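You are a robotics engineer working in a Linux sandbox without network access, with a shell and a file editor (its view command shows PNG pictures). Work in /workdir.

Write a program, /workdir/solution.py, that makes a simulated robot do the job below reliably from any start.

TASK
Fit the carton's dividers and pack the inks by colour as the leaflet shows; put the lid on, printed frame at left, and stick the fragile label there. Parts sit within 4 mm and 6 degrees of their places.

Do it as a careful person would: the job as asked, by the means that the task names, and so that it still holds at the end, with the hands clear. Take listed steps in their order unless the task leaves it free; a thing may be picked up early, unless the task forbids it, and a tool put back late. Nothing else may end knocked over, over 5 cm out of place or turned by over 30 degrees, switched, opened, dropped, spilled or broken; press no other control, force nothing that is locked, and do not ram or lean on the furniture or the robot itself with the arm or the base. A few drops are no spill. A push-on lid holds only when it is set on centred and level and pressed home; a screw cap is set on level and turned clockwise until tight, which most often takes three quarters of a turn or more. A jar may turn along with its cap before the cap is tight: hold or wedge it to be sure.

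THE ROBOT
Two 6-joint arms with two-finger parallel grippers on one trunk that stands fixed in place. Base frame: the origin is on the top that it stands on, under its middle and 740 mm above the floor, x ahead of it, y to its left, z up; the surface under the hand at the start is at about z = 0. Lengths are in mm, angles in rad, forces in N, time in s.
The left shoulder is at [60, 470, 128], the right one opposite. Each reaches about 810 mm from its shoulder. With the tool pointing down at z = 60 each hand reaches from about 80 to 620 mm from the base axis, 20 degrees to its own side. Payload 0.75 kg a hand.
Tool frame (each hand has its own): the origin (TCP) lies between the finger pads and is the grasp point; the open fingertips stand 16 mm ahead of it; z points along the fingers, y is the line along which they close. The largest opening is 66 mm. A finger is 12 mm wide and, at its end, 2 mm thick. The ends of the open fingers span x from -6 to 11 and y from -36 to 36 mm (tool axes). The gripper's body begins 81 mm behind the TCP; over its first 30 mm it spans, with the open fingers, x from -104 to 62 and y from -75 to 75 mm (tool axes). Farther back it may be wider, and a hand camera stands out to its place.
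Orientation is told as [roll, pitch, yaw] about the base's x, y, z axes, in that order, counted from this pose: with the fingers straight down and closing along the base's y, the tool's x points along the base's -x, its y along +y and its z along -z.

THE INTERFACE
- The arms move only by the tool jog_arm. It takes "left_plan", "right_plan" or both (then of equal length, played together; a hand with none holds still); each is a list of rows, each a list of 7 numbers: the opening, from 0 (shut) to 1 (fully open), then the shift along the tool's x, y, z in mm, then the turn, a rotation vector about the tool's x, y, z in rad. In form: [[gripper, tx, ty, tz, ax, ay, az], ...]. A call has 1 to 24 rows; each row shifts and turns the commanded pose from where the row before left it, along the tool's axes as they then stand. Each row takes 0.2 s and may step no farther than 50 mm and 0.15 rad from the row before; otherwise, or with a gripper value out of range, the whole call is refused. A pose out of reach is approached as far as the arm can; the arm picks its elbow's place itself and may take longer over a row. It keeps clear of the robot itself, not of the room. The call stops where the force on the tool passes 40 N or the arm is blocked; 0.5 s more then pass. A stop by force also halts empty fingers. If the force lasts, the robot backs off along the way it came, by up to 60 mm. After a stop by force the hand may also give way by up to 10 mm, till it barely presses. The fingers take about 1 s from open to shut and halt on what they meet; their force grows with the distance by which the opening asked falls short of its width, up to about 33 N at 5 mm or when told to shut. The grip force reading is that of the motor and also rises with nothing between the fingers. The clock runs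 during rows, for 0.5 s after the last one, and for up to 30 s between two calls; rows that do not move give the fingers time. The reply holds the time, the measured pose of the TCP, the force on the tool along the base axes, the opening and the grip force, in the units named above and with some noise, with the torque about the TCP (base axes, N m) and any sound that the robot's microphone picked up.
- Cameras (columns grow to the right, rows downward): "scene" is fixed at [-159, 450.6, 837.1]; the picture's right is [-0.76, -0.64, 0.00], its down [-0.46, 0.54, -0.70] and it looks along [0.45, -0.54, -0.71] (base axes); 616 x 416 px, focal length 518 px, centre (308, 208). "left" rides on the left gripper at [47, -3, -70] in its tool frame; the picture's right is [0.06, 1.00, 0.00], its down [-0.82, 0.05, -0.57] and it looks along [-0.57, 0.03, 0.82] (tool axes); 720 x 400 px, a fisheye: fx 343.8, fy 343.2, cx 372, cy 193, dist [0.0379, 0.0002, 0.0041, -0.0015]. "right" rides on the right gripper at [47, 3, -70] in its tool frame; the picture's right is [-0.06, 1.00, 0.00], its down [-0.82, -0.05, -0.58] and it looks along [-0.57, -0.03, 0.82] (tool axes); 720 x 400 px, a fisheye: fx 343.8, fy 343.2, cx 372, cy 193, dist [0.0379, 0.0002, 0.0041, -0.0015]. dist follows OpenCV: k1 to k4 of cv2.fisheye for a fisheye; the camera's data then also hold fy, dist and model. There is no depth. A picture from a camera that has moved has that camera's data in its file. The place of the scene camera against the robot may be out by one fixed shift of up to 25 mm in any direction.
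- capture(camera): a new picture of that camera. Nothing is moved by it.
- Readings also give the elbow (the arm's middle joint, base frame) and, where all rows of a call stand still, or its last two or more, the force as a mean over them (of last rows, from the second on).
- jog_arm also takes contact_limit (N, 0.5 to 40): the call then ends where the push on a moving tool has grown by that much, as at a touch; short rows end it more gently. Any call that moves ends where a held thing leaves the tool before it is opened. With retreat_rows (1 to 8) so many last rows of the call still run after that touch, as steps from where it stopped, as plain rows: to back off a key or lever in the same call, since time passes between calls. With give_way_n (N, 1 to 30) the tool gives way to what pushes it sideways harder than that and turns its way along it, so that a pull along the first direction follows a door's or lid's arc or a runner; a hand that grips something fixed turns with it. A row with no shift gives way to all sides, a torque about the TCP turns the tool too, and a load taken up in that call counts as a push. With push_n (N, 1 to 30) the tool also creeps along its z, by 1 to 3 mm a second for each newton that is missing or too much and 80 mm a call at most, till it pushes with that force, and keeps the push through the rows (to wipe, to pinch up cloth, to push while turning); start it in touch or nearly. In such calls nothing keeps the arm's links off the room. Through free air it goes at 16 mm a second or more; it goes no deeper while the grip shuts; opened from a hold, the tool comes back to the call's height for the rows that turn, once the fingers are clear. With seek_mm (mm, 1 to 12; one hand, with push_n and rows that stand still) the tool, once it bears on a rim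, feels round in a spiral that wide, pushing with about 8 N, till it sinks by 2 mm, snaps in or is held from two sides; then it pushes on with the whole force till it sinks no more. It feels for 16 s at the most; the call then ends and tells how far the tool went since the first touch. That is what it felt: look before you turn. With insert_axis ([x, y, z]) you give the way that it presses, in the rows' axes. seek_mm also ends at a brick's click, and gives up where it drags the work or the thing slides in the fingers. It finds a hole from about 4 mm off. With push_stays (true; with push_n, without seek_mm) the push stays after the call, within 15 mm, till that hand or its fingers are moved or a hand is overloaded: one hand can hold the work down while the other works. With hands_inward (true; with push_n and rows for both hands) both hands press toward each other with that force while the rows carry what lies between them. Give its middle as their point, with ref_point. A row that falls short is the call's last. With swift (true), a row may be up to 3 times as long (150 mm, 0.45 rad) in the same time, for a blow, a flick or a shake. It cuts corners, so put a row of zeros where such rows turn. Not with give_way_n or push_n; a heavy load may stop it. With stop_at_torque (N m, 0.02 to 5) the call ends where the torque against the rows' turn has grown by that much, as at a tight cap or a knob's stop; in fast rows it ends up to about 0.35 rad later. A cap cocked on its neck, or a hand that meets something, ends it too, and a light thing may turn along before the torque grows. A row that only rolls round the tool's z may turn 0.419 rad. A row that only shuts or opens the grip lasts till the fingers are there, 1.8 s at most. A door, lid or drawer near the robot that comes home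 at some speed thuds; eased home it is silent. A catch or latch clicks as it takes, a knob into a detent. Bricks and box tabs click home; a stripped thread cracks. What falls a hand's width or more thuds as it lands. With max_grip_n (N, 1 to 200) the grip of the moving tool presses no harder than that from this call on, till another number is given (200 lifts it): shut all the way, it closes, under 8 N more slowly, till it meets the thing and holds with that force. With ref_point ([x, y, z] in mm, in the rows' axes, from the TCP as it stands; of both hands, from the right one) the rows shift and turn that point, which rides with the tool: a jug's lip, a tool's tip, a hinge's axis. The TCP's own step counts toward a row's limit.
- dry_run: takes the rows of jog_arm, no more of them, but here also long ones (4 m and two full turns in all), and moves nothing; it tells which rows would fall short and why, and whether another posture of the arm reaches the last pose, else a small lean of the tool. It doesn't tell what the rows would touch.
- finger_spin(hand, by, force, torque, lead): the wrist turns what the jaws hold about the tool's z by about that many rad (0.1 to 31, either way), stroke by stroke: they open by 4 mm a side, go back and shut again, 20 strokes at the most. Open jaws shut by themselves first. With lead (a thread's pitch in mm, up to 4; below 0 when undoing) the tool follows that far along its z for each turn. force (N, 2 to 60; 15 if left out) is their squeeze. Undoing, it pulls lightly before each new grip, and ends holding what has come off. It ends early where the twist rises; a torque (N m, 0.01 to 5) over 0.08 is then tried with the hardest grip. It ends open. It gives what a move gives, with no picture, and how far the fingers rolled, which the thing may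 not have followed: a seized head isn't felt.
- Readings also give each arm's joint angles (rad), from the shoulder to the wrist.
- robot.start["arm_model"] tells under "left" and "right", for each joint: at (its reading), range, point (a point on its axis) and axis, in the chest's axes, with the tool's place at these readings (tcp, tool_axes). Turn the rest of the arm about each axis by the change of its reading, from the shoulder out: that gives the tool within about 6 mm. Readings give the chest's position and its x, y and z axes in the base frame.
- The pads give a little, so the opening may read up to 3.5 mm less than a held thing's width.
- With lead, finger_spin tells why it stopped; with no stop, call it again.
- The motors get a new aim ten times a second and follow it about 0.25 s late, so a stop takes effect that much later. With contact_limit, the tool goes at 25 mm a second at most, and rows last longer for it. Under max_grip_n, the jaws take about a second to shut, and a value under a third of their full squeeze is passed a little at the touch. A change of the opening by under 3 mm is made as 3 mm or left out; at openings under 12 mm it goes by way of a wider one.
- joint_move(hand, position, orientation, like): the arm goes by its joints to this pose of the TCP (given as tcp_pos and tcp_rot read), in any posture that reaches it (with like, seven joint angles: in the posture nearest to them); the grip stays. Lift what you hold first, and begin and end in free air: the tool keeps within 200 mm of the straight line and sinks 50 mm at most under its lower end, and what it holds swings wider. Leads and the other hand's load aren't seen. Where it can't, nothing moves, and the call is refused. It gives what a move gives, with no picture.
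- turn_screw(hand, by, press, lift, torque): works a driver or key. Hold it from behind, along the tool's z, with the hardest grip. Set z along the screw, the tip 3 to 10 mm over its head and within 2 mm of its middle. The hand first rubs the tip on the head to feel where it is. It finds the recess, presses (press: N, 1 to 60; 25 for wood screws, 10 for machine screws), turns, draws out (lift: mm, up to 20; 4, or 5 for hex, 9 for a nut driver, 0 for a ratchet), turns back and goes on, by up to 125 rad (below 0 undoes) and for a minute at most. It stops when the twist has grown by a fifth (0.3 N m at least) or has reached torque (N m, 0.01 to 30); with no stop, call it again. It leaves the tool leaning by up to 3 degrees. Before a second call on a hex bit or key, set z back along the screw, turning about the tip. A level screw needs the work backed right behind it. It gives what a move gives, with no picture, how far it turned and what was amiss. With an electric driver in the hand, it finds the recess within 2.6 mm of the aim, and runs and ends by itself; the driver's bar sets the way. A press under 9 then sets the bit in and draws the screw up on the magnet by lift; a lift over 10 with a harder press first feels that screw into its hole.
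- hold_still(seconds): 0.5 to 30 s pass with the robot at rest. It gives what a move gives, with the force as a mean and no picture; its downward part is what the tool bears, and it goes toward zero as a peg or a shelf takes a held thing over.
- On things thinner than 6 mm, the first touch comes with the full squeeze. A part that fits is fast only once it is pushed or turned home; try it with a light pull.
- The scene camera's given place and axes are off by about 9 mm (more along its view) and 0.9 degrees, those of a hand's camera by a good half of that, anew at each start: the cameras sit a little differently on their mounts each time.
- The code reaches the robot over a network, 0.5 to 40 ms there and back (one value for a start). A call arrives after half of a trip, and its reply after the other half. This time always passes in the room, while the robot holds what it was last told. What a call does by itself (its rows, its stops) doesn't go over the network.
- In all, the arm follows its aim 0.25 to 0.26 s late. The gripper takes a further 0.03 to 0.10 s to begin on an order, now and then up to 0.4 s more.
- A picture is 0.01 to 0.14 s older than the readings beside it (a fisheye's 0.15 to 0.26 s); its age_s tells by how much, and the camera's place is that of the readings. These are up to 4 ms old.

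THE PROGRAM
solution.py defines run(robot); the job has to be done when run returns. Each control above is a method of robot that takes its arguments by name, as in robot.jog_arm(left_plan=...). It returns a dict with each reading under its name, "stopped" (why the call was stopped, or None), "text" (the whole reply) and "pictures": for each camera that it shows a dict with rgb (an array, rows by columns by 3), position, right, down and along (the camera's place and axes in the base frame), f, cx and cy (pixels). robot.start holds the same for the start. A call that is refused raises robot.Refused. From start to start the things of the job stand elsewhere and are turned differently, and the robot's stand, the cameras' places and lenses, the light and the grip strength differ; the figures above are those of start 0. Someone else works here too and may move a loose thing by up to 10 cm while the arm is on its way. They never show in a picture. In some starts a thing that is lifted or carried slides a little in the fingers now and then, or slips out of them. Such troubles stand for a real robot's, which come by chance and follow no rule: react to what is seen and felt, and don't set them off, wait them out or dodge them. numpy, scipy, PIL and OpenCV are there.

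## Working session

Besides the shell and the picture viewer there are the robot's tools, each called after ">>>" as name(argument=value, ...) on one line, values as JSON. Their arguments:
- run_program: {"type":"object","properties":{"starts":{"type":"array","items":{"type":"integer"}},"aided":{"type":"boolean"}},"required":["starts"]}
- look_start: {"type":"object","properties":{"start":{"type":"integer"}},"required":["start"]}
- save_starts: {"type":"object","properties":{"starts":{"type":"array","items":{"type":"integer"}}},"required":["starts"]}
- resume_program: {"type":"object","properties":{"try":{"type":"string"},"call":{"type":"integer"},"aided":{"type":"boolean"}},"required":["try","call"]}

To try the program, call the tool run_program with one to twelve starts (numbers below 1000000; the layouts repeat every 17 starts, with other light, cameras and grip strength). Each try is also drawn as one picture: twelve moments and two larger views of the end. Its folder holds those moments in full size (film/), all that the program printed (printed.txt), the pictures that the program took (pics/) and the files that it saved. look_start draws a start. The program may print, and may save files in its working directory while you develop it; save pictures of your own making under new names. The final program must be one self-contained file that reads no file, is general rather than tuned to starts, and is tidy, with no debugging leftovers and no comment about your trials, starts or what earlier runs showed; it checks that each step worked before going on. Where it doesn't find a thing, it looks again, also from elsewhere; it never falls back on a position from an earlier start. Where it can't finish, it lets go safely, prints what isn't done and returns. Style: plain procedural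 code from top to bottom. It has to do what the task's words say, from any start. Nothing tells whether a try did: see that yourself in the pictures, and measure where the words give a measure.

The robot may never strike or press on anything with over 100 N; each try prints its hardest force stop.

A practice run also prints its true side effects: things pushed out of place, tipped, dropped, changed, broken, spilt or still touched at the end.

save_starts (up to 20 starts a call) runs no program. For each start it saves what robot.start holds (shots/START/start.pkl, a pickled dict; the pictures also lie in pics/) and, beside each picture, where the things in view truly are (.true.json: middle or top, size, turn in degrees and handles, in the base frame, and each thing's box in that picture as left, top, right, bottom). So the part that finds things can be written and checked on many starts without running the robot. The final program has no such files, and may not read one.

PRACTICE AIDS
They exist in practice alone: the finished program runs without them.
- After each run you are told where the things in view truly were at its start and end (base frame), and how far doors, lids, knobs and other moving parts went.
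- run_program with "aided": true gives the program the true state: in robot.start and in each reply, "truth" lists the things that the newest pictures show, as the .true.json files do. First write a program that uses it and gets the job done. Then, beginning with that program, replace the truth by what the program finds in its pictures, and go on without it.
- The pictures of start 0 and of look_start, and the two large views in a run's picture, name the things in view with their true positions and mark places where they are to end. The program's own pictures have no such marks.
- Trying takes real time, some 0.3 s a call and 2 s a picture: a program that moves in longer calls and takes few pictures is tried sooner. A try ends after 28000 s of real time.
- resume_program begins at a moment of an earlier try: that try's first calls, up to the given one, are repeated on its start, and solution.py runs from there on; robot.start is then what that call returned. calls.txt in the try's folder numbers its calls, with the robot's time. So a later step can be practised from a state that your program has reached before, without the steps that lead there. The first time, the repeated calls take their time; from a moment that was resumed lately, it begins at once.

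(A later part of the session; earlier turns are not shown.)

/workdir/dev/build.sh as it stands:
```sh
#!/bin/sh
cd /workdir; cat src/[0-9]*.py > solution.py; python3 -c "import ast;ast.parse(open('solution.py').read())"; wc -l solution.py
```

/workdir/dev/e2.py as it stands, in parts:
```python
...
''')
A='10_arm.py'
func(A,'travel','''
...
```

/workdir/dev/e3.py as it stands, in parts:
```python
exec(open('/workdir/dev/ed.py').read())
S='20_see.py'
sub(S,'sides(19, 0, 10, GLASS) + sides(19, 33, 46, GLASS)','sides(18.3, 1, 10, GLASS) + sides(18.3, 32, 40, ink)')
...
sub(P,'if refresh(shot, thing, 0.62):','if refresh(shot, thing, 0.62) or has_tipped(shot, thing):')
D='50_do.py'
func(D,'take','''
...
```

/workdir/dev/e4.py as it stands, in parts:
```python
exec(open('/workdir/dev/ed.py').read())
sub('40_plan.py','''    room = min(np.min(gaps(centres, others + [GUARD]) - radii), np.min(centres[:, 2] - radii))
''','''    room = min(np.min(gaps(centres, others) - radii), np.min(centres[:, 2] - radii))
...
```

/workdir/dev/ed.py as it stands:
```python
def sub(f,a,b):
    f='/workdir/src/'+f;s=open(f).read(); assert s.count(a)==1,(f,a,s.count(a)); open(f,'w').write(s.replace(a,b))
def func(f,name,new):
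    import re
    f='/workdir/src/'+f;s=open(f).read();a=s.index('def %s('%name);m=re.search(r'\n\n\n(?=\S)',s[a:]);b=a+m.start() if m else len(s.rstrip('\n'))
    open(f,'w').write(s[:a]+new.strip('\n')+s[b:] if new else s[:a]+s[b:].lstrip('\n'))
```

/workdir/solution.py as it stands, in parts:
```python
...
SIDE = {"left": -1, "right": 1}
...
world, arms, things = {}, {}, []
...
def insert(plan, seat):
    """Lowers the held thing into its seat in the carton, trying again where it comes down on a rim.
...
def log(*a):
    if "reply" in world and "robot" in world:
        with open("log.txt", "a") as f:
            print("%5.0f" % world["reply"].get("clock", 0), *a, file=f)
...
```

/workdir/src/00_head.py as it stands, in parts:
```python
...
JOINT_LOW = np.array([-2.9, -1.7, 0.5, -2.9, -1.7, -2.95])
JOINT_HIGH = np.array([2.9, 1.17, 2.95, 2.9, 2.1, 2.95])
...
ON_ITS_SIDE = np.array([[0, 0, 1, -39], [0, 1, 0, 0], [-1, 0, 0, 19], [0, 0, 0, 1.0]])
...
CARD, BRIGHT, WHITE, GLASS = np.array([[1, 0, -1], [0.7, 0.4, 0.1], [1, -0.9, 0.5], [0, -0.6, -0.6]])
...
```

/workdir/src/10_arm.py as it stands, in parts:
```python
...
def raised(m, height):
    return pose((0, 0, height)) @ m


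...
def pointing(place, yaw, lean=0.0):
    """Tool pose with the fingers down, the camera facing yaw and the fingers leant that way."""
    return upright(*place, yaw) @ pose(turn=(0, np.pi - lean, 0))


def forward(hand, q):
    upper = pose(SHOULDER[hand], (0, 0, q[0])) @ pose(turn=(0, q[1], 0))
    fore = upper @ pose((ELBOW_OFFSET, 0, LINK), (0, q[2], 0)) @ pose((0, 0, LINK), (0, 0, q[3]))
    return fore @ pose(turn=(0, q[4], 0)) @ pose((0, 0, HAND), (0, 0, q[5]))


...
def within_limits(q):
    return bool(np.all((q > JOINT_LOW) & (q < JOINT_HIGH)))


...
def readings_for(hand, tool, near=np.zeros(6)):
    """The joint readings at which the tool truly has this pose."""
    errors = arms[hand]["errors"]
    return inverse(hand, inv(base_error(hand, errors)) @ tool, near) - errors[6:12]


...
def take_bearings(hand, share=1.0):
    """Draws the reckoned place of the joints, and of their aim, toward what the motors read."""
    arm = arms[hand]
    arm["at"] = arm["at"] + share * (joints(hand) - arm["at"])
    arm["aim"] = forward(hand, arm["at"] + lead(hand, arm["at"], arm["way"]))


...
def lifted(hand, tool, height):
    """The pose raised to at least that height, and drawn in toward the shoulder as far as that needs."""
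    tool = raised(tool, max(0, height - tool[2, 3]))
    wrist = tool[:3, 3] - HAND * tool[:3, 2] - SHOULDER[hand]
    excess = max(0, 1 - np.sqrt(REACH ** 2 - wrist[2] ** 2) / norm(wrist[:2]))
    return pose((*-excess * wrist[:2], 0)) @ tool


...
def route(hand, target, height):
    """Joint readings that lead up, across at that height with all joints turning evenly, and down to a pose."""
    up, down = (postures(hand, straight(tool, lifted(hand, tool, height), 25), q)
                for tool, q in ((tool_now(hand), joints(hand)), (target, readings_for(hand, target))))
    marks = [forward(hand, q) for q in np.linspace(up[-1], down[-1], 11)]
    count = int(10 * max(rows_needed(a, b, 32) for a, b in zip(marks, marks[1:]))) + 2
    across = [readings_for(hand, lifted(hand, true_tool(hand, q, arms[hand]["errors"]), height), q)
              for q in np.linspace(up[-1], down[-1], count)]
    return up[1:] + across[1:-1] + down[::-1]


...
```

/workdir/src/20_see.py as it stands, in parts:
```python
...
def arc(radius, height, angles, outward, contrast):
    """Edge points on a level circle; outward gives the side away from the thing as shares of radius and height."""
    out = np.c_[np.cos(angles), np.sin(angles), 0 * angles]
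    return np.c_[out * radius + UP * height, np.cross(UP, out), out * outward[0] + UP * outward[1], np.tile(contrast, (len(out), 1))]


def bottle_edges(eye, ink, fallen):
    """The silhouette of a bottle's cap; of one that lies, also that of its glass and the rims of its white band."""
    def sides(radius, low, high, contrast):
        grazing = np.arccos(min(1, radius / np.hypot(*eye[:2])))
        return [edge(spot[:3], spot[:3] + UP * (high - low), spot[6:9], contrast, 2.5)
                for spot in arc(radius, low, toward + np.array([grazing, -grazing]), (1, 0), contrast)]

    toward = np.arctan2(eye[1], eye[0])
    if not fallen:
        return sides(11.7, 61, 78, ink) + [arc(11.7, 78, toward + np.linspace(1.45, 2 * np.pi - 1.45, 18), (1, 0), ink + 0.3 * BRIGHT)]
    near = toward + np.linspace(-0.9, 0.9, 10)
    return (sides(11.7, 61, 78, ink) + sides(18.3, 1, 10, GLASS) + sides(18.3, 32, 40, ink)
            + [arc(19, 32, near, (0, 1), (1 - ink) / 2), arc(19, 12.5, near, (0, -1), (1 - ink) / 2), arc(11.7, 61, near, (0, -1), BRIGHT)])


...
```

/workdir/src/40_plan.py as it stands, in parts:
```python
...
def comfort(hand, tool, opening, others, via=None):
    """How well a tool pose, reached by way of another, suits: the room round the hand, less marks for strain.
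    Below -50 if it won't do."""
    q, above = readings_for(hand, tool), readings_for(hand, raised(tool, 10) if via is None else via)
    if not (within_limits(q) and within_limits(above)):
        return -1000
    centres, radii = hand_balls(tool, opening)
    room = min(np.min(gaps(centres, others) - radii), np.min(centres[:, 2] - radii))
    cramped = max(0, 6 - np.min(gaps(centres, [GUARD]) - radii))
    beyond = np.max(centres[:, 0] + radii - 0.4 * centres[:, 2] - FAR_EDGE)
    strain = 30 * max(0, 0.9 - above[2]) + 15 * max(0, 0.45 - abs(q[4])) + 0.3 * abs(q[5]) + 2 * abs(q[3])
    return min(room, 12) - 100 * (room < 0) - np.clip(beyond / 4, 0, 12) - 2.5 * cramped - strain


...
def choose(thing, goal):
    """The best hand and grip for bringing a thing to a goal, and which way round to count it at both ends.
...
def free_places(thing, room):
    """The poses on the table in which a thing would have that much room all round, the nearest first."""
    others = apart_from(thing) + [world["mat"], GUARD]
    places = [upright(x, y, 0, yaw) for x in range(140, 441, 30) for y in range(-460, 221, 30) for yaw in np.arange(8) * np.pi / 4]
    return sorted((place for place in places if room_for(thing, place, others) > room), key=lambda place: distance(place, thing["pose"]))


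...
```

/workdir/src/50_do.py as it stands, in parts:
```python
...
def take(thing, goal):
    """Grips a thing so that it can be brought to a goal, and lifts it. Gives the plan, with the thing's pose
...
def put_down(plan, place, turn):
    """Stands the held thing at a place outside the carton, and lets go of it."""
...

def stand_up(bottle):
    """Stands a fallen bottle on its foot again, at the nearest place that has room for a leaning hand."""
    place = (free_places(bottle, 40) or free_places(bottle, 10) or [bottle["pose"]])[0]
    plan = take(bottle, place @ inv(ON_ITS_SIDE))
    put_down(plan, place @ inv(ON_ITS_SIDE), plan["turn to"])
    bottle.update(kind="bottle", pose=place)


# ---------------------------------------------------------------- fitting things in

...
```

View /workdir/view/a.png

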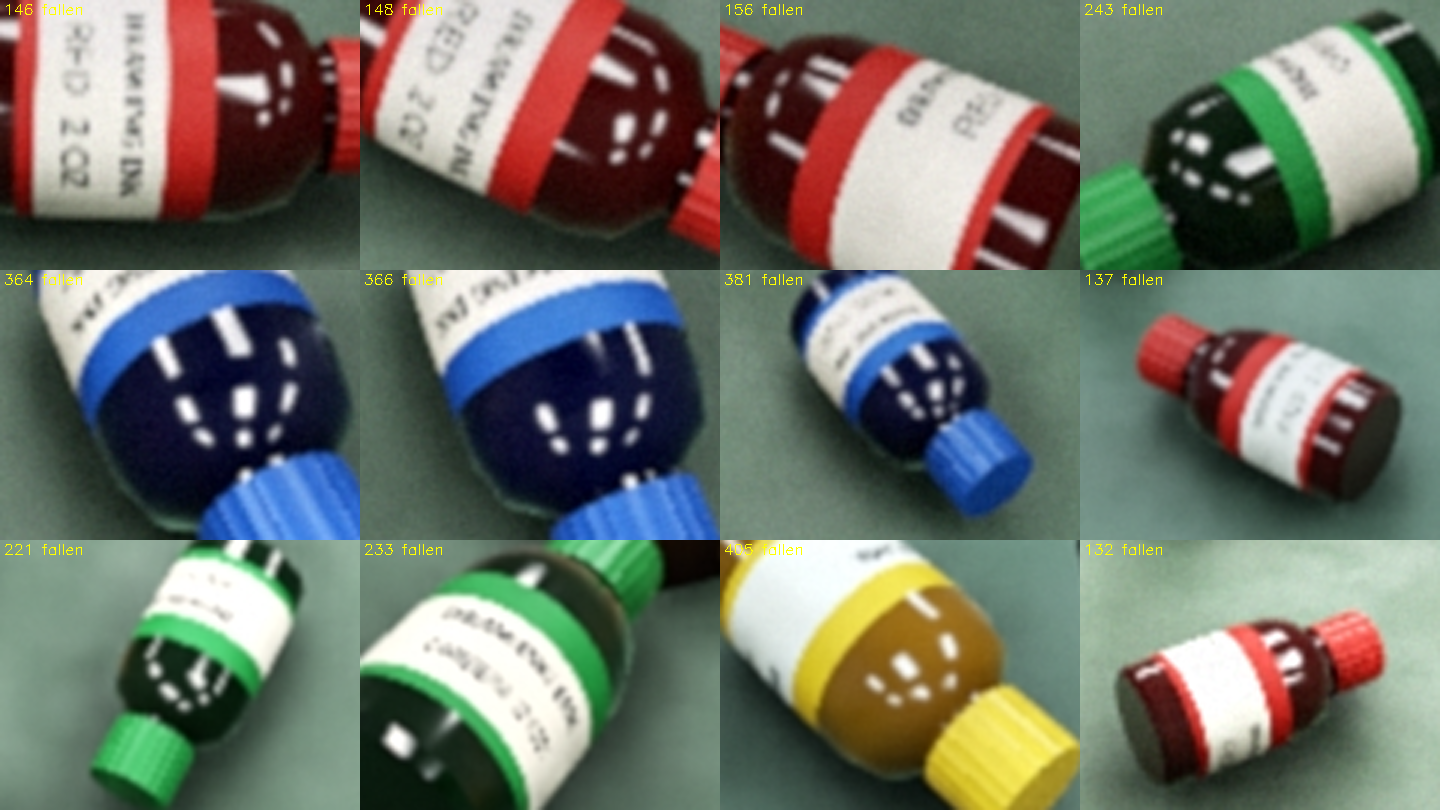

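```bash
cd /workdir && cat > dev/e5.py <<'E'
exec(open('/workdir/dev/ed.py').read())
sub('20_see.py','''sides(18.3, 1, 10, GLASS) + sides(18.3, 32, 40, ink)
            + [arc(19, 32, near, (0, 1), (1 - ink) / 2), arc(19, 12.5, near, (0, -1), (1 - ink) / 2), arc(11.7, 61, near, (0, -1), BRIGHT)])''',
'''sides(18.5, 1, 10, GLASS) + sides(19.2, 32, 40, ink)
            + [arc(19, 32.2, near, (0, 1), (1 - ink) / 2), arc(19, 12.5, near, (0, -1), (1 - ink) / 2),
               arc(11.7, 60.8, near, (0, -1), BRIGHT)])''')
sub('40_plan.py','''    q, above = readings_for(hand, tool), readings_for(hand, raised(tool, 10) if via is None else via)
    if not (within_limits(q) and within_limits(above)):
''','''    q, above = readings_for(hand, tool), readings_for(hand, raised(tool, 10) if via is None else via)
    if not (within_limits(q) and within_limits(above) and within_limits(readings_for(hand, lifted(hand, tool, 175)))):
''')
sub('10_arm.py','''    return up[1:] + across[1:-1] + down[::-1]''','''    return up[1:] + list(np.clip(across[1:-1], JOINT_LOW, JOINT_HIGH)) + down[::-1]''')
func('50_do.py','stand_up','''
def stand_up(bottle):
    """Stands a fallen bottle on its foot again, at a place nearby that has room for a leaning hand."""
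    places = (free_places(bottle, 40) or free_places(bottle, 10) or [bottle["pose"]])[:160:8]
    goal = max((place @ inv(ON_ITS_SIDE) for place in places), key=lambda goal: choose(bottle, goal)["mark"])
    plan = take(bottle, goal)
    put_down(plan, goal, plan["turn to"])
    bottle.update(kind="bottle", pose=goal @ ON_ITS_SIDE)
''')
E
python3 dev/e5.py; python3 dev/y12.py | cut -c1-1300; python3 dev/u6.py
```

```text
red 0.94 0.91 0.34! 0.96 0.92 0.30! 1.00 0.93 0.87 0.96 0.76 1.00 0.91 0.80 0.67 0.94 1.00 0.98 0.98 0.94 0.26 0.94 0.56 0.89 1.00 0.96 0.96 1.00 0.72
green 0.91 0.94 0.41! 0.94 0.98 0.96 0.26! 1.00 0.94 0.72 0.91 0.87 0.96 0.87 0.96 0.65 0.93 0.89 0.89 0.80 0.52 0.87 0.37! 0.89 0.07! 0.89
blue 0.98 0.19 0.87 0.81 0.69 0.93 0.91 0.93 0.87 0.91 0.94 0.88 0.98 1.00 0.87 0.94 0.98 0.94 0.41 0.98 0.39! 0.22! 0.30!
yellow 0.94 0.96 0.89 0.91 0.96 0.94 0.87 0.83 0.94 0.87 1.00 1.00 0.92 0.98 0.96 0.93 0.94 0.94 0.94 0.93 1.00 0.94 0.19! 0.94 0.94
('arc12', 'blue') ok 0.98 med 0.3 | ('arc12', 'green') ok 0.98 med 0.3 | ('arc12', 'red') ok 0.97 med 0.3 | ('arc12', 'yellow') ok 1.00 med 0.1 | ('arc32', 'blue') ok 0.99 med 0.4 | ('arc32', 'green') ok 0.98 med 0.5 | ('arc32', 'red') ok 0.98 med 0.4 | ('arc32', 'yellow') ok 1.00 med 0.3 | ('arc61', 'blue') ok 0.86 med 0.3 | ('arc61', 'green') ok 0.83 med 0.4 | ('arc61', 'red') ok 0.78 med 0.5 | ('arc61', 'yellow') ok 0.95 med 0.4 | ('side36', 'blue') ok 0.89 med 0.3 | ('side36', 'green') ok 0.69 med 0.4 | ('side36', 'red') ok 0.86 med 0.3 | ('side36', 'yellow') ok 0.89 med 0.5 | ('side5', 'blue') ok 0.71 med 0.1 | ('side5', 'green') ok 0.76 med -0.0 | ('side5', 'red') ok 0.85 med 0.0 | ('side5', 'yellow') ok 0.62 med -0.5 | ('side70', 'blue') ok 0.97 med -0.2 | ('side70', 'green') ok 0.94 med -0.1 | ('side70', 'red')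 ok 0.89 med -0.1 | ('side70', 'yellow') ok 0.98 med -0.0 | 
0 [265.  55.] 4s l23/0.0 l17/0.3 l16/0.0 l16/0.0 l18/0.0 | rrrlrrrr r15/0.6 | l14/0.3 r5/1.4 az 2.59
1 [280. -15.] 4s r23/0.0 l17/0.3 l2/0.3 l16/0.0 l18/0.0 | rrrrrrrr r18/0.4 | l21/0.3 l2/1.4 az 1.05
2 [265. -35.] 3s r24/0.0 l17/0.3 r-5/0.6 l12/0.0 l18/0.0 | rrrrrrrr r20/0.2 | l16/0.3 r6/1.4 az 2.59
3 [265. -15.] 4s r24/0.0 l17/0.3 l3/0.3 l16/0.0 l18/0.0 | rrrlrlrr l20/0.2 | l18/0.3 r5/1.4 az 2.59
4 [265. -25.] 4s r24/0.0 l17/0.3 l-0/0.3 l15/0.0 l18/0.0 | rrrlrlrr r21/0.2 | l21/0.3 l3/1.4 az 0.30
5 [ 265. -115.] 4s r24/0.0 l17/0.3 r-5/0.6 r0/0.3 r8/0.3 | rrrrrrrr r23/0.0 | NONE l11/0.0 [440. 200.] 2s l17/0.5 l2/1.4 az 0.30
6 [265.  55.] 4s l24/0.0 l17/0.3 l16/0.0 l16/0.0 l18/0.0 | rllrrrrl r15/0.6 | l24/0.0 r3/1.4 az 2.59
7 [260. -25.] 4s l23/0.0 l17/0.3 l-0/0.3 l16/0.0 l18/0.0 | rrrrrrrr r19/0.2 | l21/0.3 l2/1.4 az 0.30
8 [280. -15.] 4s r24/0.0 l17/0.3 l2/0.3 l16/0.0 l18/0.0 | rrrrrrrr r18/0.4 | l21/0.3 l-2/1.4 az 0.30
9 [265. -15.] 4s r23/0.0 l17/0.3 l3/0.3 l16/0.0 l18/0.0 | rrrrrrrr r18/0.4 | l19/0.3 l7/1.4 az 0.55
10 [265. -15.] 4s r24/0.0 l17/0.3 l3/0.3 l16/0.0 l18/0.0 | rrrrrrrr r18/0.4 | l21/0.3 l-1/1.4 az 0.30
11 [265.  35.] 4s r23/0.0 l17/0.3 l16/0.0 l16/0.0 l18/0.0 | rrrrrrrr r15/0.6 | l23/0.0 r5/1.4 az 2.59
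12 [265. -25.] 4s r24/0.0 l17/0.3 l-0/0.3 l15/0.0 l18/0.0 | rrrrrrrr r19/0.2 | l11/0.0 l8/1.4 az 0.55
13 [265. -35.] 4s r23/0.0 l17/0.3 r-5/0.6 l12/0.0 l18/0.0 | rrrrrrrr r18/0.4 | NONE l19/0.3 [440. 200.] 2s l15/0.0 r5/1.4 az 2.59
14 [265.  75.] 4s l23/0.0 l16/0.3 l16/0.0 l16/0.0 l18/0.0 | rrlrrlrl r13/0.6 | l23/0.0 r3/1.4 az 2.59
15 [265.  55.] 4s l23/0.0 l17/0.3 l16/0.0 l16/0.0 l18/0.0 | rrrlrrll r18/0.4 | l24/0.0 r3/1.4 az 2.59
16 [245.  35.] 4s l23/0.0 l17/0.3 l16/0.0 l16/0.0 l18/0.0 | rrrrrrrl r16/0.4 | l24/0.0 r5/1.4 az 2.59
```

```bash
cd /workdir && cat > dev/e6.py <<'E'
exec(open('/workdir/dev/ed.py').read())
func('10_arm.py','swing','''
def swing(hand, q):
    """Goes to these readings in a move by joints, which alone takes the wrist through its straight posture."""
    tool, side, robot = forward(hand, q) @ pointing((0, 0, 0), 0), SIDE[hand], world["robot"]
    try:
        world["reply"] = robot.joint_move(
            hand=hand, position=tool[:3, 3].tolist(), orientation=Rotation.from_matrix(tool[:3, :3]).as_euler("xyz").tolist(),
            like=np.insert(q * [side, 1, 1, side, 1, side], 2, 0).tolist())
    except robot.Refused:
        log("NOTE refused swing", hand, q)
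        return
    arms[hand]["way"] = np.sign(q - arms[hand]["at"])
    take_bearings(hand)
''')
E
python3 dev/e6.py; sh dev/build.sh; python3 -c "import ast;ast.parse(open('solution.py').read())"; df -h /workdir | tail -1
```

```text
1452 solution.py
/dev/vda        252G  6.2G   75G   8% /
```

>>> run_program(starts=[22,30,33,35,36,37,38,39,40,42,47,50], aided=true)

```text
start 22: the program crashed; ended at 199 s after 108 calls; force stops 0; side effects: none; picture: runs/030_start22/film.png
truly, at the start (base frame, mm): shallow carton middle [285.0, -36.0, 31.0], turned -94.0 degrees; long divider middle [372.0, 135.0, 29.0], turned -90.0 degrees; short divider middle [334.0, 135.0, 29.0], turned -90.0 degrees; short divider middle [296.0, 135.0, 29.0], turned -90.0 degrees; short divider middle [258.0, 135.0, 29.0], turned -90.0 degrees; red ink bottle middle [320.0, -397.0, 39.0], turned 129.0 degrees; yellow ink bottle middle [228.0, -474.0, 39.0], turned -99.0 degrees; green ink bottle middle [173.0, -291.0, 39.0], turned 1.0 degrees; blue ink bottle middle [152.0, -125.0, 39.0], turned -22.0 degrees; green ink bottle middle [392.0, -420.0, 39.0], turned -50.0 degrees; blue ink bottle middle [474.0, -439.0, 39.0], turned 38.0 degrees; red ink bottle middle [470.0, -537.0, 39.0], turned 118.0 degrees; yellow ink bottle middle [436.0, -196.0, 39.0], turned 171.0 degrees; carton lid middle [543.0, 135.0, 38.0], turned 158.0 degrees; fragile label middle [428.0, -74.0, 75.0], turned -89.0 degrees; corner post middle [515.0, 438.0, 50.0], turned -90.0 degrees
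truly, at the end (base frame, mm): shallow carton middle [268.0, -120.0, 31.0], turned -90.0 degrees; long divider middle [268.0, -121.0, 30.0], turned -90.0 degrees; short divider middle [334.0, 135.0, 29.0], turned -90.0 degrees; short divider middle [296.0, 135.0, 29.0], turned -90.0 degrees; short divider middle [258.0, 135.0, 29.0], turned -90.0 degrees; red ink bottle middle [320.0, -397.0, 39.0], turned 129.0 degrees; yellow ink bottle middle [228.0, -474.0, 39.0], turned -99.0 degrees; green ink bottle middle [173.0, -291.0, 39.0], turned 1.0 degrees; blue ink bottle middle [152.0, -125.0, 39.0], turned -22.0 degrees; green ink bottle middle [392.0, -420.0, 39.0], turned -50.0 degrees; blue ink bottle middle [474.0, -439.0, 39.0], turned 38.0 degrees; red ink bottle middle [470.0, -537.0, 39.0], turned 118.0 degrees; yellow ink bottle middle [436.0, -196.0, 39.0], turned 171.0 degrees; carton lid middle [543.0, 135.0, 38.0], turned 158.0 degrees; fragile label middle [428.0, -74.0, 75.0], turned -89.0 degrees; label feeder middle [474.0, -73.0, 38.0], turned -89.0 degrees
Traceback (most recent call last):
  File "solution.py", line 1397, in run
    pack(undone)
    ~~~~^^^^^^^^
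  File "solution.py", line 1358, in pack
    fit_in(short, upright(x, 0, FLOOR, np.pi / 2))
    ~~~~~~^^^^^^^^^^^^^^^^^^^^^^^^^^^^^^^^^^^^^^^^
  File "solution.py", line 1252, in fit_in
    plan = take(thing, carton["pose"] @ seat)
  File "solution.py", line 1063, in take
    elif close_on(plan):
         ~~~~~~~~^^^^^^
  File "solution.py", line 1032, in close_on
    if not (travel(hand, ready, kind["carry"] if thing["kind"] == "label" else 130) and is_still_there(hand, thing)):
            ~~~~~~^^^^^^^^^^^^^^^^^^^^^^^^^^^^^^^^^^^^^^^^^^^^^^^^^^^^^^^^^^^^^^^^^
  File "solution.py", line 362, in travel
    tools = [true_tool(hand, q, arms[hand]["errors"]) for q in route(hand, target, height)]
                                                               ~~~~~^^^^^^^^^^^^^^^^^^^^^^
  File "solution.py", line 342, in route
    return up[1:] + list(np.clip(across[1:-1], JOINT_LOW, JOINT_HIGH)) + down[::-1]
                         ~~~~~~~^^^^^^^^^^^^^^^^^^^^^^^^^^^^^^^^^^^^^
ValueError: operands could not be broadcast together with shapes (0,) (6,) (6,)

start 30: the program crashed; ended at 203 s after 108 calls; force stops 0; side effects: none; picture: runs/030_start30/film.png
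truly, at the start (base frame, mm): shallow carton middle [343.0, -127.0, 31.0], turned 92.0 degrees; long divider middle [372.0, 135.0, 29.0], turned -90.0 degrees; short divider middle [334.0, 135.0, 29.0], turned -90.0 degrees; short divider middle [296.0, 135.0, 29.0], turned -90.0 degrees; short divider middle [258.0, 135.0, 29.0], turned -90.0 degrees; red ink bottle middle [258.0, -385.0, 39.0], turned 129.0 degrees; yellow ink bottle middle [174.0, -323.0, 39.0], turned 137.0 degrees; green ink bottle middle [102.0, -345.0, 39.0], turned 96.0 degrees; blue ink bottle middle [362.0, -389.0, 39.0], turned -156.0 degrees; green ink bottle middle [251.0, -552.0, 39.0], turned -77.0 degrees; blue ink bottle middle [481.0, -381.0, 39.0], turned -168.0 degrees; red ink bottle middle [450.0, -120.0, 39.0], turned 35.0 degrees; yellow ink bottle middle [157.0, -96.0, 39.0], turned 80.0 degrees; carton lid middle [569.0, 191.0, 38.0], turned -165.0 degrees; fragile label middle [443.0, -251.0, 75.0], turned -87.0 degrees; foam corner middle [415.0, 463.0, 15.0], turned -90.0 degrees
truly, at the end (base frame, mm): shallow carton middle [278.0, -37.0, 31.0], turned -90.0 degrees; long divider middle [279.0, -38.0, 30.0], turned -90.0 degrees; short divider middle [334.0, 135.0, 29.0], turned -90.0 degrees; short divider middle [296.0, 135.0, 29.0], turned -90.0 degrees; short divider middle [258.0, 135.0, 29.0], turned -90.0 degrees; red ink bottle middle [258.0, -385.0, 39.0], turned 129.0 degrees; yellow ink bottle middle [174.0, -323.0, 39.0], turned 137.0 degrees; green ink bottle middle [102.0, -345.0, 39.0], turned 96.0 degrees; blue ink bottle middle [362.0, -389.0, 39.0], turned -156.0 degrees; green ink bottle middle [251.0, -552.0, 39.0], turned -77.0 degrees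; blue ink bottle middle [481.0, -381.0, 39.0], turned -168.0 degrees; red ink bottle middle [450.0, -120.0, 39.0], turned 35.0 degrees; yellow ink bottle middle [157.0, -96.0, 39.0], turned 80.0 degrees; carton lid middle [569.0, 191.0, 38.0], turned -165.0 degrees; fragile label middle [443.0, -251.0, 75.0], turned -87.0 degrees; desk clock middle [295.0, 372.0, 38.0], turned -180.0 degrees
Traceback (most recent call last):
  File "solution.py", line 1397, in run
    pack(undone)
    ~~~~^^^^^^^^
  File "solution.py", line 1358, in pack
    fit_in(short, upright(x, 0, FLOOR, np.pi / 2))
    ~~~~~~^^^^^^^^^^^^^^^^^^^^^^^^^^^^^^^^^^^^^^^^
  File "solution.py", line 1252, in fit_in
    plan = take(thing, carton["pose"] @ seat)
  File "solution.py", line 1063, in take
    elif close_on(plan):
         ~~~~~~~~^^^^^^
  File "solution.py", line 1032, in close_on
    if not (travel(hand, ready, kind["carry"] if thing["kind"] == "label" else 130) and is_still_there(hand, thing)):
            ~~~~~~^^^^^^^^^^^^^^^^^^^^^^^^^^^^^^^^^^^^^^^^^^^^^^^^^^^^^^^^^^^^^^^^^
  File "solution.py", line 362, in travel
    tools = [true_tool(hand, q, arms[hand]["errors"]) for q in route(hand, target, height)]
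                                                               ~~~~~^^^^^^^^^^^^^^^^^^^^^^
  File "solution.py", line 342, in route
    return up[1:] + list(np.clip(across[1:-1], JOINT_LOW, JOINT_HIGH)) + down[::-1]
                         ~~~~~~~^^^^^^^^^^^^^^^^^^^^^^^^^^^^^^^^^^^^^
ValueError: operands could not be broadcast together with shapes (0,) (6,) (6,)

start 33: the program crashed; ended at 192 s after 102 calls; force stops 0; side effects: none; picture: runs/030_start33/film.png
truly, at the start (base frame, mm): shallow carton middle [269.0, -1.0, 31.0], turned 37.0 degrees; long divider middle [322.0, 235.0, 29.0], turned -90.0 degrees; short divider middle [284.0, 235.0, 29.0], turned -90.0 degrees; short divider middle [246.0, 235.0, 29.0], turned -90.0 degrees; short divider middle [208.0, 235.0, 29.0], turned -90.0 degrees; red ink bottle middle [300.0, -342.0, 39.0], turned -23.0 degrees; yellow ink bottle middle [120.0, -109.0, 39.0], turned 90.0 degrees; green ink bottle middle [171.0, -198.0, 39.0], turned -52.0 degrees; blue ink bottle middle [305.0, -245.0, 39.0], turned -125.0 degrees; green ink bottle middle [403.0, -309.0, 39.0], turned 173.0 degrees; blue ink bottle middle [463.0, -176.0, 39.0], turned -64.0 degrees; red ink bottle middle [105.0, 13.0, 39.0], turned -122.0 degrees; yellow ink bottle middle [218.0, -348.0, 39.0], turned 15.0 degrees; carton lid middle [470.0, 283.0, 38.0], turned 11.0 degrees; fragile label middle [400.0, -40.0, 75.0], turned -90.0 degrees; label feeder middle [446.0, -40.0, 38.0], turned -90.0 degrees
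truly, at the end (base frame, mm): shallow carton middle [239.0, 42.0, 31.0], turned -90.0 degrees; long divider middle [239.0, 41.0, 30.0], turned -90.0 degrees; short divider middle [284.0, 235.0, 29.0], turned -90.0 degrees; short divider middle [246.0, 235.0, 29.0], turned -90.0 degrees; short divider middle [208.0, 235.0, 29.0], turned -90.0 degrees; red ink bottle middle [300.0, -342.0, 39.0], turned -23.0 degrees; yellow ink bottle middle [120.0, -109.0, 39.0], turned 90.0 degrees; green ink bottle middle [171.0, -198.0, 39.0], turned -52.0 degrees; blue ink bottle middle [305.0, -245.0, 39.0], turned -125.0 degrees; green ink bottle middle [403.0, -309.0, 39.0], turned 173.0 degrees; blue ink bottle middle [463.0, -176.0, 39.0], turned -64.0 degrees; red ink bottle middle [105.0, 13.0, 39.0], turned -122.0 degrees; yellow ink bottle middle [218.0, -348.0, 39.0], turned 15.0 degrees; carton lid middle [470.0, 283.0, 38.0], turned 11.0 degrees; fragile label middle [400.0, -40.0, 75.0], turned -90.0 degrees; desk clock middle [245.0, 472.0, 38.0], turned -180.0 degrees
Traceback (most recent call last):
  File "solution.py", line 1397, in run
    pack(undone)
    ~~~~^^^^^^^^
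  File "solution.py", line 1358, in pack
    fit_in(short, upright(x, 0, FLOOR, np.pi / 2))
    ~~~~~~^^^^^^^^^^^^^^^^^^^^^^^^^^^^^^^^^^^^^^^^
  File "solution.py", line 1252, in fit_in
    plan = take(thing, carton["pose"] @ seat)
  File "solution.py", line 1063, in take
    elif close_on(plan):
         ~~~~~~~~^^^^^^
  File "solution.py", line 1032, in close_on
    if not (travel(hand, ready, kind["carry"] if thing["kind"] == "label" else 130) and is_still_there(hand, thing)):
            ~~~~~~^^^^^^^^^^^^^^^^^^^^^^^^^^^^^^^^^^^^^^^^^^^^^^^^^^^^^^^^^^^^^^^^^
  File "solution.py", line 362, in travel
    tools = [true_tool(hand, q, arms[hand]["errors"]) for q in route(hand, target, height)]
                                                               ~~~~~^^^^^^^^^^^^^^^^^^^^^^
  File "solution.py", line 342, in route
    return up[1:] + list(np.clip(across[1:-1], JOINT_LOW, JOINT_HIGH)) + down[::-1]
                         ~~~~~~~^^^^^^^^^^^^^^^^^^^^^^^^^^^^^^^^^^^^^
ValueError: operands could not be broadcast together with shapes (0,) (6,) (6,)

start 35: the program crashed; ended at 248 s after 134 calls; force stops 0; side effects: none; picture: runs/030_start35/film.png
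truly, at the start (base frame, mm): shallow carton middle [291.0, -7.0, 31.0], turned 85.0 degrees; long divider middle [372.0, 235.0, 29.0], turned -90.0 degrees; short divider middle [334.0, 235.0, 29.0], turned -90.0 degrees; short divider middle [296.0, 235.0, 29.0], turned -90.0 degrees; short divider middle [258.0, 235.0, 29.0], turned -90.0 degrees; red ink bottle middle [402.0, -421.0, 39.0], turned -113.0 degrees; yellow ink bottle middle [274.0, -386.0, 39.0], turned 161.0 degrees; green ink bottle middle [151.0, -188.0, 39.0], turned 105.0 degrees; blue ink bottle middle [214.0, -279.0, 39.0], turned 89.0 degrees; green ink bottle middle [152.0, -29.0, 39.0], turned 0.0 degrees; blue ink bottle middle [185.0, -106.0, 39.0], turned 136.0 degrees; red ink bottle middle [280.0, -236.0, 39.0], turned 72.0 degrees; yellow ink bottle middle [485.0, -241.0, 39.0], turned 177.0 degrees; carton lid middle [515.0, 334.0, 38.0], turned 109.0 degrees; fragile label middle [434.0, 69.0, 75.0], turned -110.0 degrees; label feeder middle [477.0, 54.0, 38.0], turned -110.0 degrees
truly, at the end (base frame, mm): shallow carton middle [284.0, -18.0, 31.0], turned -90.0 degrees; long divider middle [284.0, -18.0, 30.0], turned -90.0 degrees; short divider middle [285.0, -64.0, 30.0], turned 0.0 degrees; short divider middle [296.0, 235.0, 29.0], turned -90.0 degrees; short divider middle [258.0, 235.0, 29.0], turned -90.0 degrees; red ink bottle middle [402.0, -421.0, 39.0], turned -113.0 degrees; yellow ink bottle middle [274.0, -386.0, 39.0], turned 161.0 degrees; green ink bottle middle [151.0, -188.0, 39.0], turned 105.0 degrees; blue ink bottle middle [214.0, -279.0, 39.0], turned 89.0 degrees; green ink bottle middle [152.0, -29.0, 39.0], turned 0.0 degrees; blue ink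 bottle middle [185.0, -106.0, 39.0], turned 136.0 degrees; red ink bottle middle [280.0, -236.0, 39.0], turned 72.0 degrees; yellow ink bottle middle [485.0, -241.0, 39.0], turned 177.0 degrees; carton lid middle [515.0, 334.0, 38.0], turned 109.0 degrees; fragile label middle [434.0, 69.0, 75.0], turned -110.0 degrees; desk clock middle [295.0, 472.0, 38.0], turned -180.0 degrees
Traceback (most recent call last):
  File "solution.py", line 1397, in run
    pack(undone)
    ~~~~^^^^^^^^
  File "solution.py", line 1358, in pack
    fit_in(short, upright(x, 0, FLOOR, np.pi / 2))
    ~~~~~~^^^^^^^^^^^^^^^^^^^^^^^^^^^^^^^^^^^^^^^^
  File "solution.py", line 1252, in fit_in
    plan = take(thing, carton["pose"] @ seat)
  File "solution.py", line 1063, in take
    elif close_on(plan):
         ~~~~~~~~^^^^^^
  File "solution.py", line 1032, in close_on
    if not (travel(hand, ready, kind["carry"] if thing["kind"] == "label" else 130) and is_still_there(hand, thing)):
            ~~~~~~^^^^^^^^^^^^^^^^^^^^^^^^^^^^^^^^^^^^^^^^^^^^^^^^^^^^^^^^^^^^^^^^^
  File "solution.py", line 362, in travel
    tools = [true_tool(hand, q, arms[hand]["errors"]) for q in route(hand, target, height)]
                                                               ~~~~~^^^^^^^^^^^^^^^^^^^^^^
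  File "solution.py", line 342, in route
    return up[1:] + list(np.clip(across[1:-1], JOINT_LOW, JOINT_HIGH)) + down[::-1]
                         ~~~~~~~^^^^^^^^^^^^^^^^^^^^^^^^^^^^^^^^^^^^^
ValueError: operands could not be broadcast together with shapes (0,) (6,) (6,)

start 36: the program crashed; ended at 197 s after 107 calls; force stops 0; side effects: none; picture: runs/030_start36/film.png
truly, at the start (base frame, mm): shallow carton middle [307.0, -188.0, 31.0], turned -166.0 degrees; long divider middle [372.0, 135.0, 29.0], turned -90.0 degrees; short divider middle [334.0, 135.0, 29.0], turned -90.0 degrees; short divider middle [296.0, 135.0, 29.0], turned -90.0 degrees; short divider middle [258.0, 135.0, 29.0], turned -90.0 degrees; red ink bottle middle [287.0, -421.0, 39.0], turned -151.0 degrees; yellow ink bottle middle [245.0, -500.0, 39.0], turned -158.0 degrees; green ink bottle middle [358.0, -421.0, 39.0], turned -98.0 degrees; blue ink bottle middle [506.0, -436.0, 39.0], turned 61.0 degrees; green ink bottle middle [507.0, -238.0, 39.0], turned 24.0 degrees; blue ink bottle middle [324.0, -343.0, 39.0], turned 92.0 degrees; red ink bottle middle [129.0, -315.0, 39.0], turned -104.0 degrees; yellow ink bottle middle [148.0, -130.0, 39.0], turned 62.0 degrees; carton lid middle [586.0, 238.0, 38.0], turned -29.0 degrees; fragile label middle [448.0, -122.0, 75.0], turned -89.0 degrees; foam corner middle [415.0, 463.0, 15.0], turned -90.0 degrees
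truly, at the end (base frame, mm): shallow carton middle [275.0, -35.0, 31.0], turned -89.0 degrees; long divider middle [275.0, -36.0, 30.0], turned -89.0 degrees; short divider middle [334.0, 135.0, 29.0], turned -90.0 degrees; short divider middle [296.0, 135.0, 29.0], turned -90.0 degrees; short divider middle [258.0, 135.0, 29.0], turned -90.0 degrees; red ink bottle middle [287.0, -421.0, 39.0], turned -151.0 degrees; yellow ink bottle middle [245.0, -500.0, 39.0], turned -158.0 degrees; green ink bottle middle [358.0, -421.0, 39.0], turned -98.0 degrees; blue ink bottle middle [506.0, -436.0, 39.0], turned 61.0 degrees; green ink bottle middle [507.0, -238.0, 39.0], turned 24.0 degrees; blue ink bottle middle [324.0, -343.0, 39.0], turned 92.0 degrees; red ink bottle middle [129.0, -315.0, 39.0], turned -104.0 degrees; yellow ink bottle middle [148.0, -130.0, 39.0], turned 62.0 degrees; carton lid middle [586.0, 238.0, 38.0], turned -29.0 degrees; fragile label middle [448.0, -122.0, 75.0], turned -89.0 degrees; desk clock middle [295.0, 372.0, 38.0], turned -180.0 degrees
Traceback (most recent call last):
  File "solution.py", line 1397, in run
    pack(undone)
    ~~~~^^^^^^^^
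  File "solution.py", line 1358, in pack
    fit_in(short, upright(x, 0, FLOOR, np.pi / 2))
    ~~~~~~^^^^^^^^^^^^^^^^^^^^^^^^^^^^^^^^^^^^^^^^
  File "solution.py", line 1252, in fit_in
    plan = take(thing, carton["pose"] @ seat)
  File "solution.py", line 1063, in take
    elif close_on(plan):
         ~~~~~~~~^^^^^^
  File "solution.py", line 1032, in close_on
    if not (travel(hand, ready, kind["carry"] if thing["kind"] == "label" else 130) and is_still_there(hand, thing)):
            ~~~~~~^^^^^^^^^^^^^^^^^^^^^^^^^^^^^^^^^^^^^^^^^^^^^^^^^^^^^^^^^^^^^^^^^
  File "solution.py", line 362, in travel
    tools = [true_tool(hand, q, arms[hand]["errors"]) for q in route(hand, target, height)]
                                                               ~~~~~^^^^^^^^^^^^^^^^^^^^^^
  File "solution.py", line 342, in route
    return up[1:] + list(np.clip(across[1:-1], JOINT_LOW, JOINT_HIGH)) + down[::-1]
                         ~~~~~~~^^^^^^^^^^^^^^^^^^^^^^^^^^^^^^^^^^^^^
ValueError: operands could not be broadcast together with shapes (0,) (6,) (6,)

start 37: the program crashed; ended at 243 s after 135 calls; force stops 0; side effects: none; picture: runs/030_start37/film.png
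truly, at the start (base frame, mm): shallow carton middle [293.0, -61.0, 31.0], turned -90.0 degrees; long divider middle [372.0, 185.0, 29.0], turned -90.0 degrees; short divider middle [334.0, 185.0, 29.0], turned -90.0 degrees; short divider middle [296.0, 185.0, 29.0], turned -90.0 degrees; short divider middle [258.0, 185.0, 29.0], turned -90.0 degrees; red ink bottle middle [492.0, -439.0, 39.0], turned 173.0 degrees; yellow ink bottle middle [264.0, -238.0, 39.0], turned -87.0 degrees; green ink bottle middle [133.0, 11.0, 39.0], turned 43.0 degrees; blue ink bottle middle [497.0, -251.0, 39.0], turned -14.0 degrees; green ink bottle middle [431.0, 12.0, 39.0], turned 167.0 degrees; blue ink bottle middle [127.0, -90.0, 39.0], turned 119.0 degrees; red ink bottle middle [270.0, -521.0, 39.0], turned -148.0 degrees; yellow ink bottle middle [333.0, -339.0, 39.0], turned -23.0 degrees; carton lid middle [555.0, 230.0, 38.0], turned -98.0 degrees; fragile label middle [444.0, -133.0, 75.0], turned -82.0 degrees; label feeder middle [490.0, -127.0, 38.0], turned -82.0 degrees
truly, at the end (base frame, mm): shallow carton middle [271.0, -17.0, 31.0], turned -91.0 degrees; long divider middle [271.0, -18.0, 30.0], turned -91.0 degrees; short divider middle [270.0, -63.0, 30.0], turned -1.0 degrees; short divider middle [296.0, 185.0, 29.0], turned -90.0 degrees; short divider middle [258.0, 185.0, 29.0], turned -90.0 degrees; red ink bottle middle [492.0, -439.0, 39.0], turned 173.0 degrees; yellow ink bottle middle [264.0, -238.0, 39.0], turned -87.0 degrees; green ink bottle middle [133.0, 11.0, 39.0], turned 43.0 degrees; blue ink bottle middle [497.0, -251.0, 39.0], turned -14.0 degrees; green ink bottle middle [431.0, 12.0, 39.0], turned 167.0 degrees; blue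 ink bottle middle [127.0, -90.0, 39.0], turned 119.0 degrees; red ink bottle middle [270.0, -521.0, 39.0], turned -148.0 degrees; yellow ink bottle middle [333.0, -339.0, 39.0], turned -23.0 degrees; carton lid middle [555.0, 230.0, 38.0], turned -98.0 degrees; fragile label middle [444.0, -133.0, 75.0], turned -82.0 degrees; desk clock middle [295.0, 422.0, 38.0], turned -180.0 degrees
Traceback (most recent call last):
  File "solution.py", line 1397, in run
    pack(undone)
    ~~~~^^^^^^^^
  File "solution.py", line 1358, in pack
    fit_in(short, upright(x, 0, FLOOR, np.pi / 2))
    ~~~~~~^^^^^^^^^^^^^^^^^^^^^^^^^^^^^^^^^^^^^^^^
  File "solution.py", line 1252, in fit_in
    plan = take(thing, carton["pose"] @ seat)
  File "solution.py", line 1063, in take
    elif close_on(plan):
         ~~~~~~~~^^^^^^
  File "solution.py", line 1032, in close_on
    if not (travel(hand, ready, kind["carry"] if thing["kind"] == "label" else 130) and is_still_there(hand, thing)):
            ~~~~~~^^^^^^^^^^^^^^^^^^^^^^^^^^^^^^^^^^^^^^^^^^^^^^^^^^^^^^^^^^^^^^^^^
  File "solution.py", line 362, in travel
    tools = [true_tool(hand, q, arms[hand]["errors"]) for q in route(hand, target, height)]
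                                                               ~~~~~^^^^^^^^^^^^^^^^^^^^^^
  File "solution.py", line 342, in route
    return up[1:] + list(np.clip(across[1:-1], JOINT_LOW, JOINT_HIGH)) + down[::-1]
                         ~~~~~~~^^^^^^^^^^^^^^^^^^^^^^^^^^^^^^^^^^^^^
ValueError: operands could not be broadcast together with shapes (0,) (6,) (6,)

start 38: the program crashed; ended at 244 s after 135 calls; force stops 0; side effects: none; picture: runs/030_start38/film.png
truly, at the start (base frame, mm): shallow carton middle [284.0, 28.0, 31.0], turned -165.0 degrees; long divider middle [372.0, 285.0, 29.0], turned -90.0 degrees; short divider middle [334.0, 285.0, 29.0], turned -90.0 degrees; short divider middle [296.0, 285.0, 29.0], turned -90.0 degrees; short divider middle [258.0, 285.0, 29.0], turned -90.0 degrees; red ink bottle middle [388.0, -250.0, 39.0], turned -117.0 degrees; yellow ink bottle middle [287.0, -162.0, 39.0], turned 123.0 degrees; green ink bottle middle [119.0, -17.0, 39.0], turned -29.0 degrees; blue ink bottle middle [450.0, -134.0, 39.0], turned 81.0 degrees; green ink bottle middle [477.0, 132.0, 39.0], turned -70.0 degrees; blue ink bottle middle [171.0, -109.0, 39.0], turned -1.0 degrees; red ink bottle middle [207.0, -271.0, 39.0], turned -163.0 degrees; yellow ink bottle middle [300.0, -368.0, 39.0], turned -92.0 degrees; carton lid middle [467.0, 335.0, 38.0], turned -91.0 degrees; fragile label middle [430.0, 12.0, 75.0], turned -92.0 degrees; label feeder middle [476.0, 10.0, 38.0], turned -92.0 degrees
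truly, at the end (base frame, mm): shallow carton middle [272.0, -19.0, 31.0], turned -90.0 degrees; long divider middle [272.0, -19.0, 30.0], turned -90.0 degrees; short divider middle [273.0, -64.0, 30.0], turned 0.0 degrees; short divider middle [296.0, 285.0, 29.0], turned -90.0 degrees; short divider middle [258.0, 285.0, 29.0], turned -90.0 degrees; red ink bottle middle [388.0, -250.0, 39.0], turned -117.0 degrees; yellow ink bottle middle [287.0, -162.0, 39.0], turned 123.0 degrees; green ink bottle middle [119.0, -17.0, 39.0], turned -29.0 degrees; blue ink bottle middle [450.0, -134.0, 39.0], turned 81.0 degrees; green ink bottle middle [477.0, 132.0, 39.0], turned -70.0 degrees; blue ink bottle middle [171.0, -109.0, 39.0], turned -1.0 degrees; red ink bottle middle [207.0, -271.0, 39.0], turned -163.0 degrees; yellow ink bottle middle [300.0, -368.0, 39.0], turned -92.0 degrees; carton lid middle [467.0, 335.0, 38.0], turned -91.0 degrees; fragile label middle [430.0, 12.0, 75.0], turned -92.0 degrees; desk clock middle [295.0, 522.0, 38.0], turned -180.0 degrees
Traceback (most recent call last):
  File "solution.py", line 1397, in run
    pack(undone)
    ~~~~^^^^^^^^
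  File "solution.py", line 1358, in pack
    fit_in(short, upright(x, 0, FLOOR, np.pi / 2))
    ~~~~~~^^^^^^^^^^^^^^^^^^^^^^^^^^^^^^^^^^^^^^^^
  File "solution.py", line 1252, in fit_in
    plan = take(thing, carton["pose"] @ seat)
  File "solution.py", line 1063, in take
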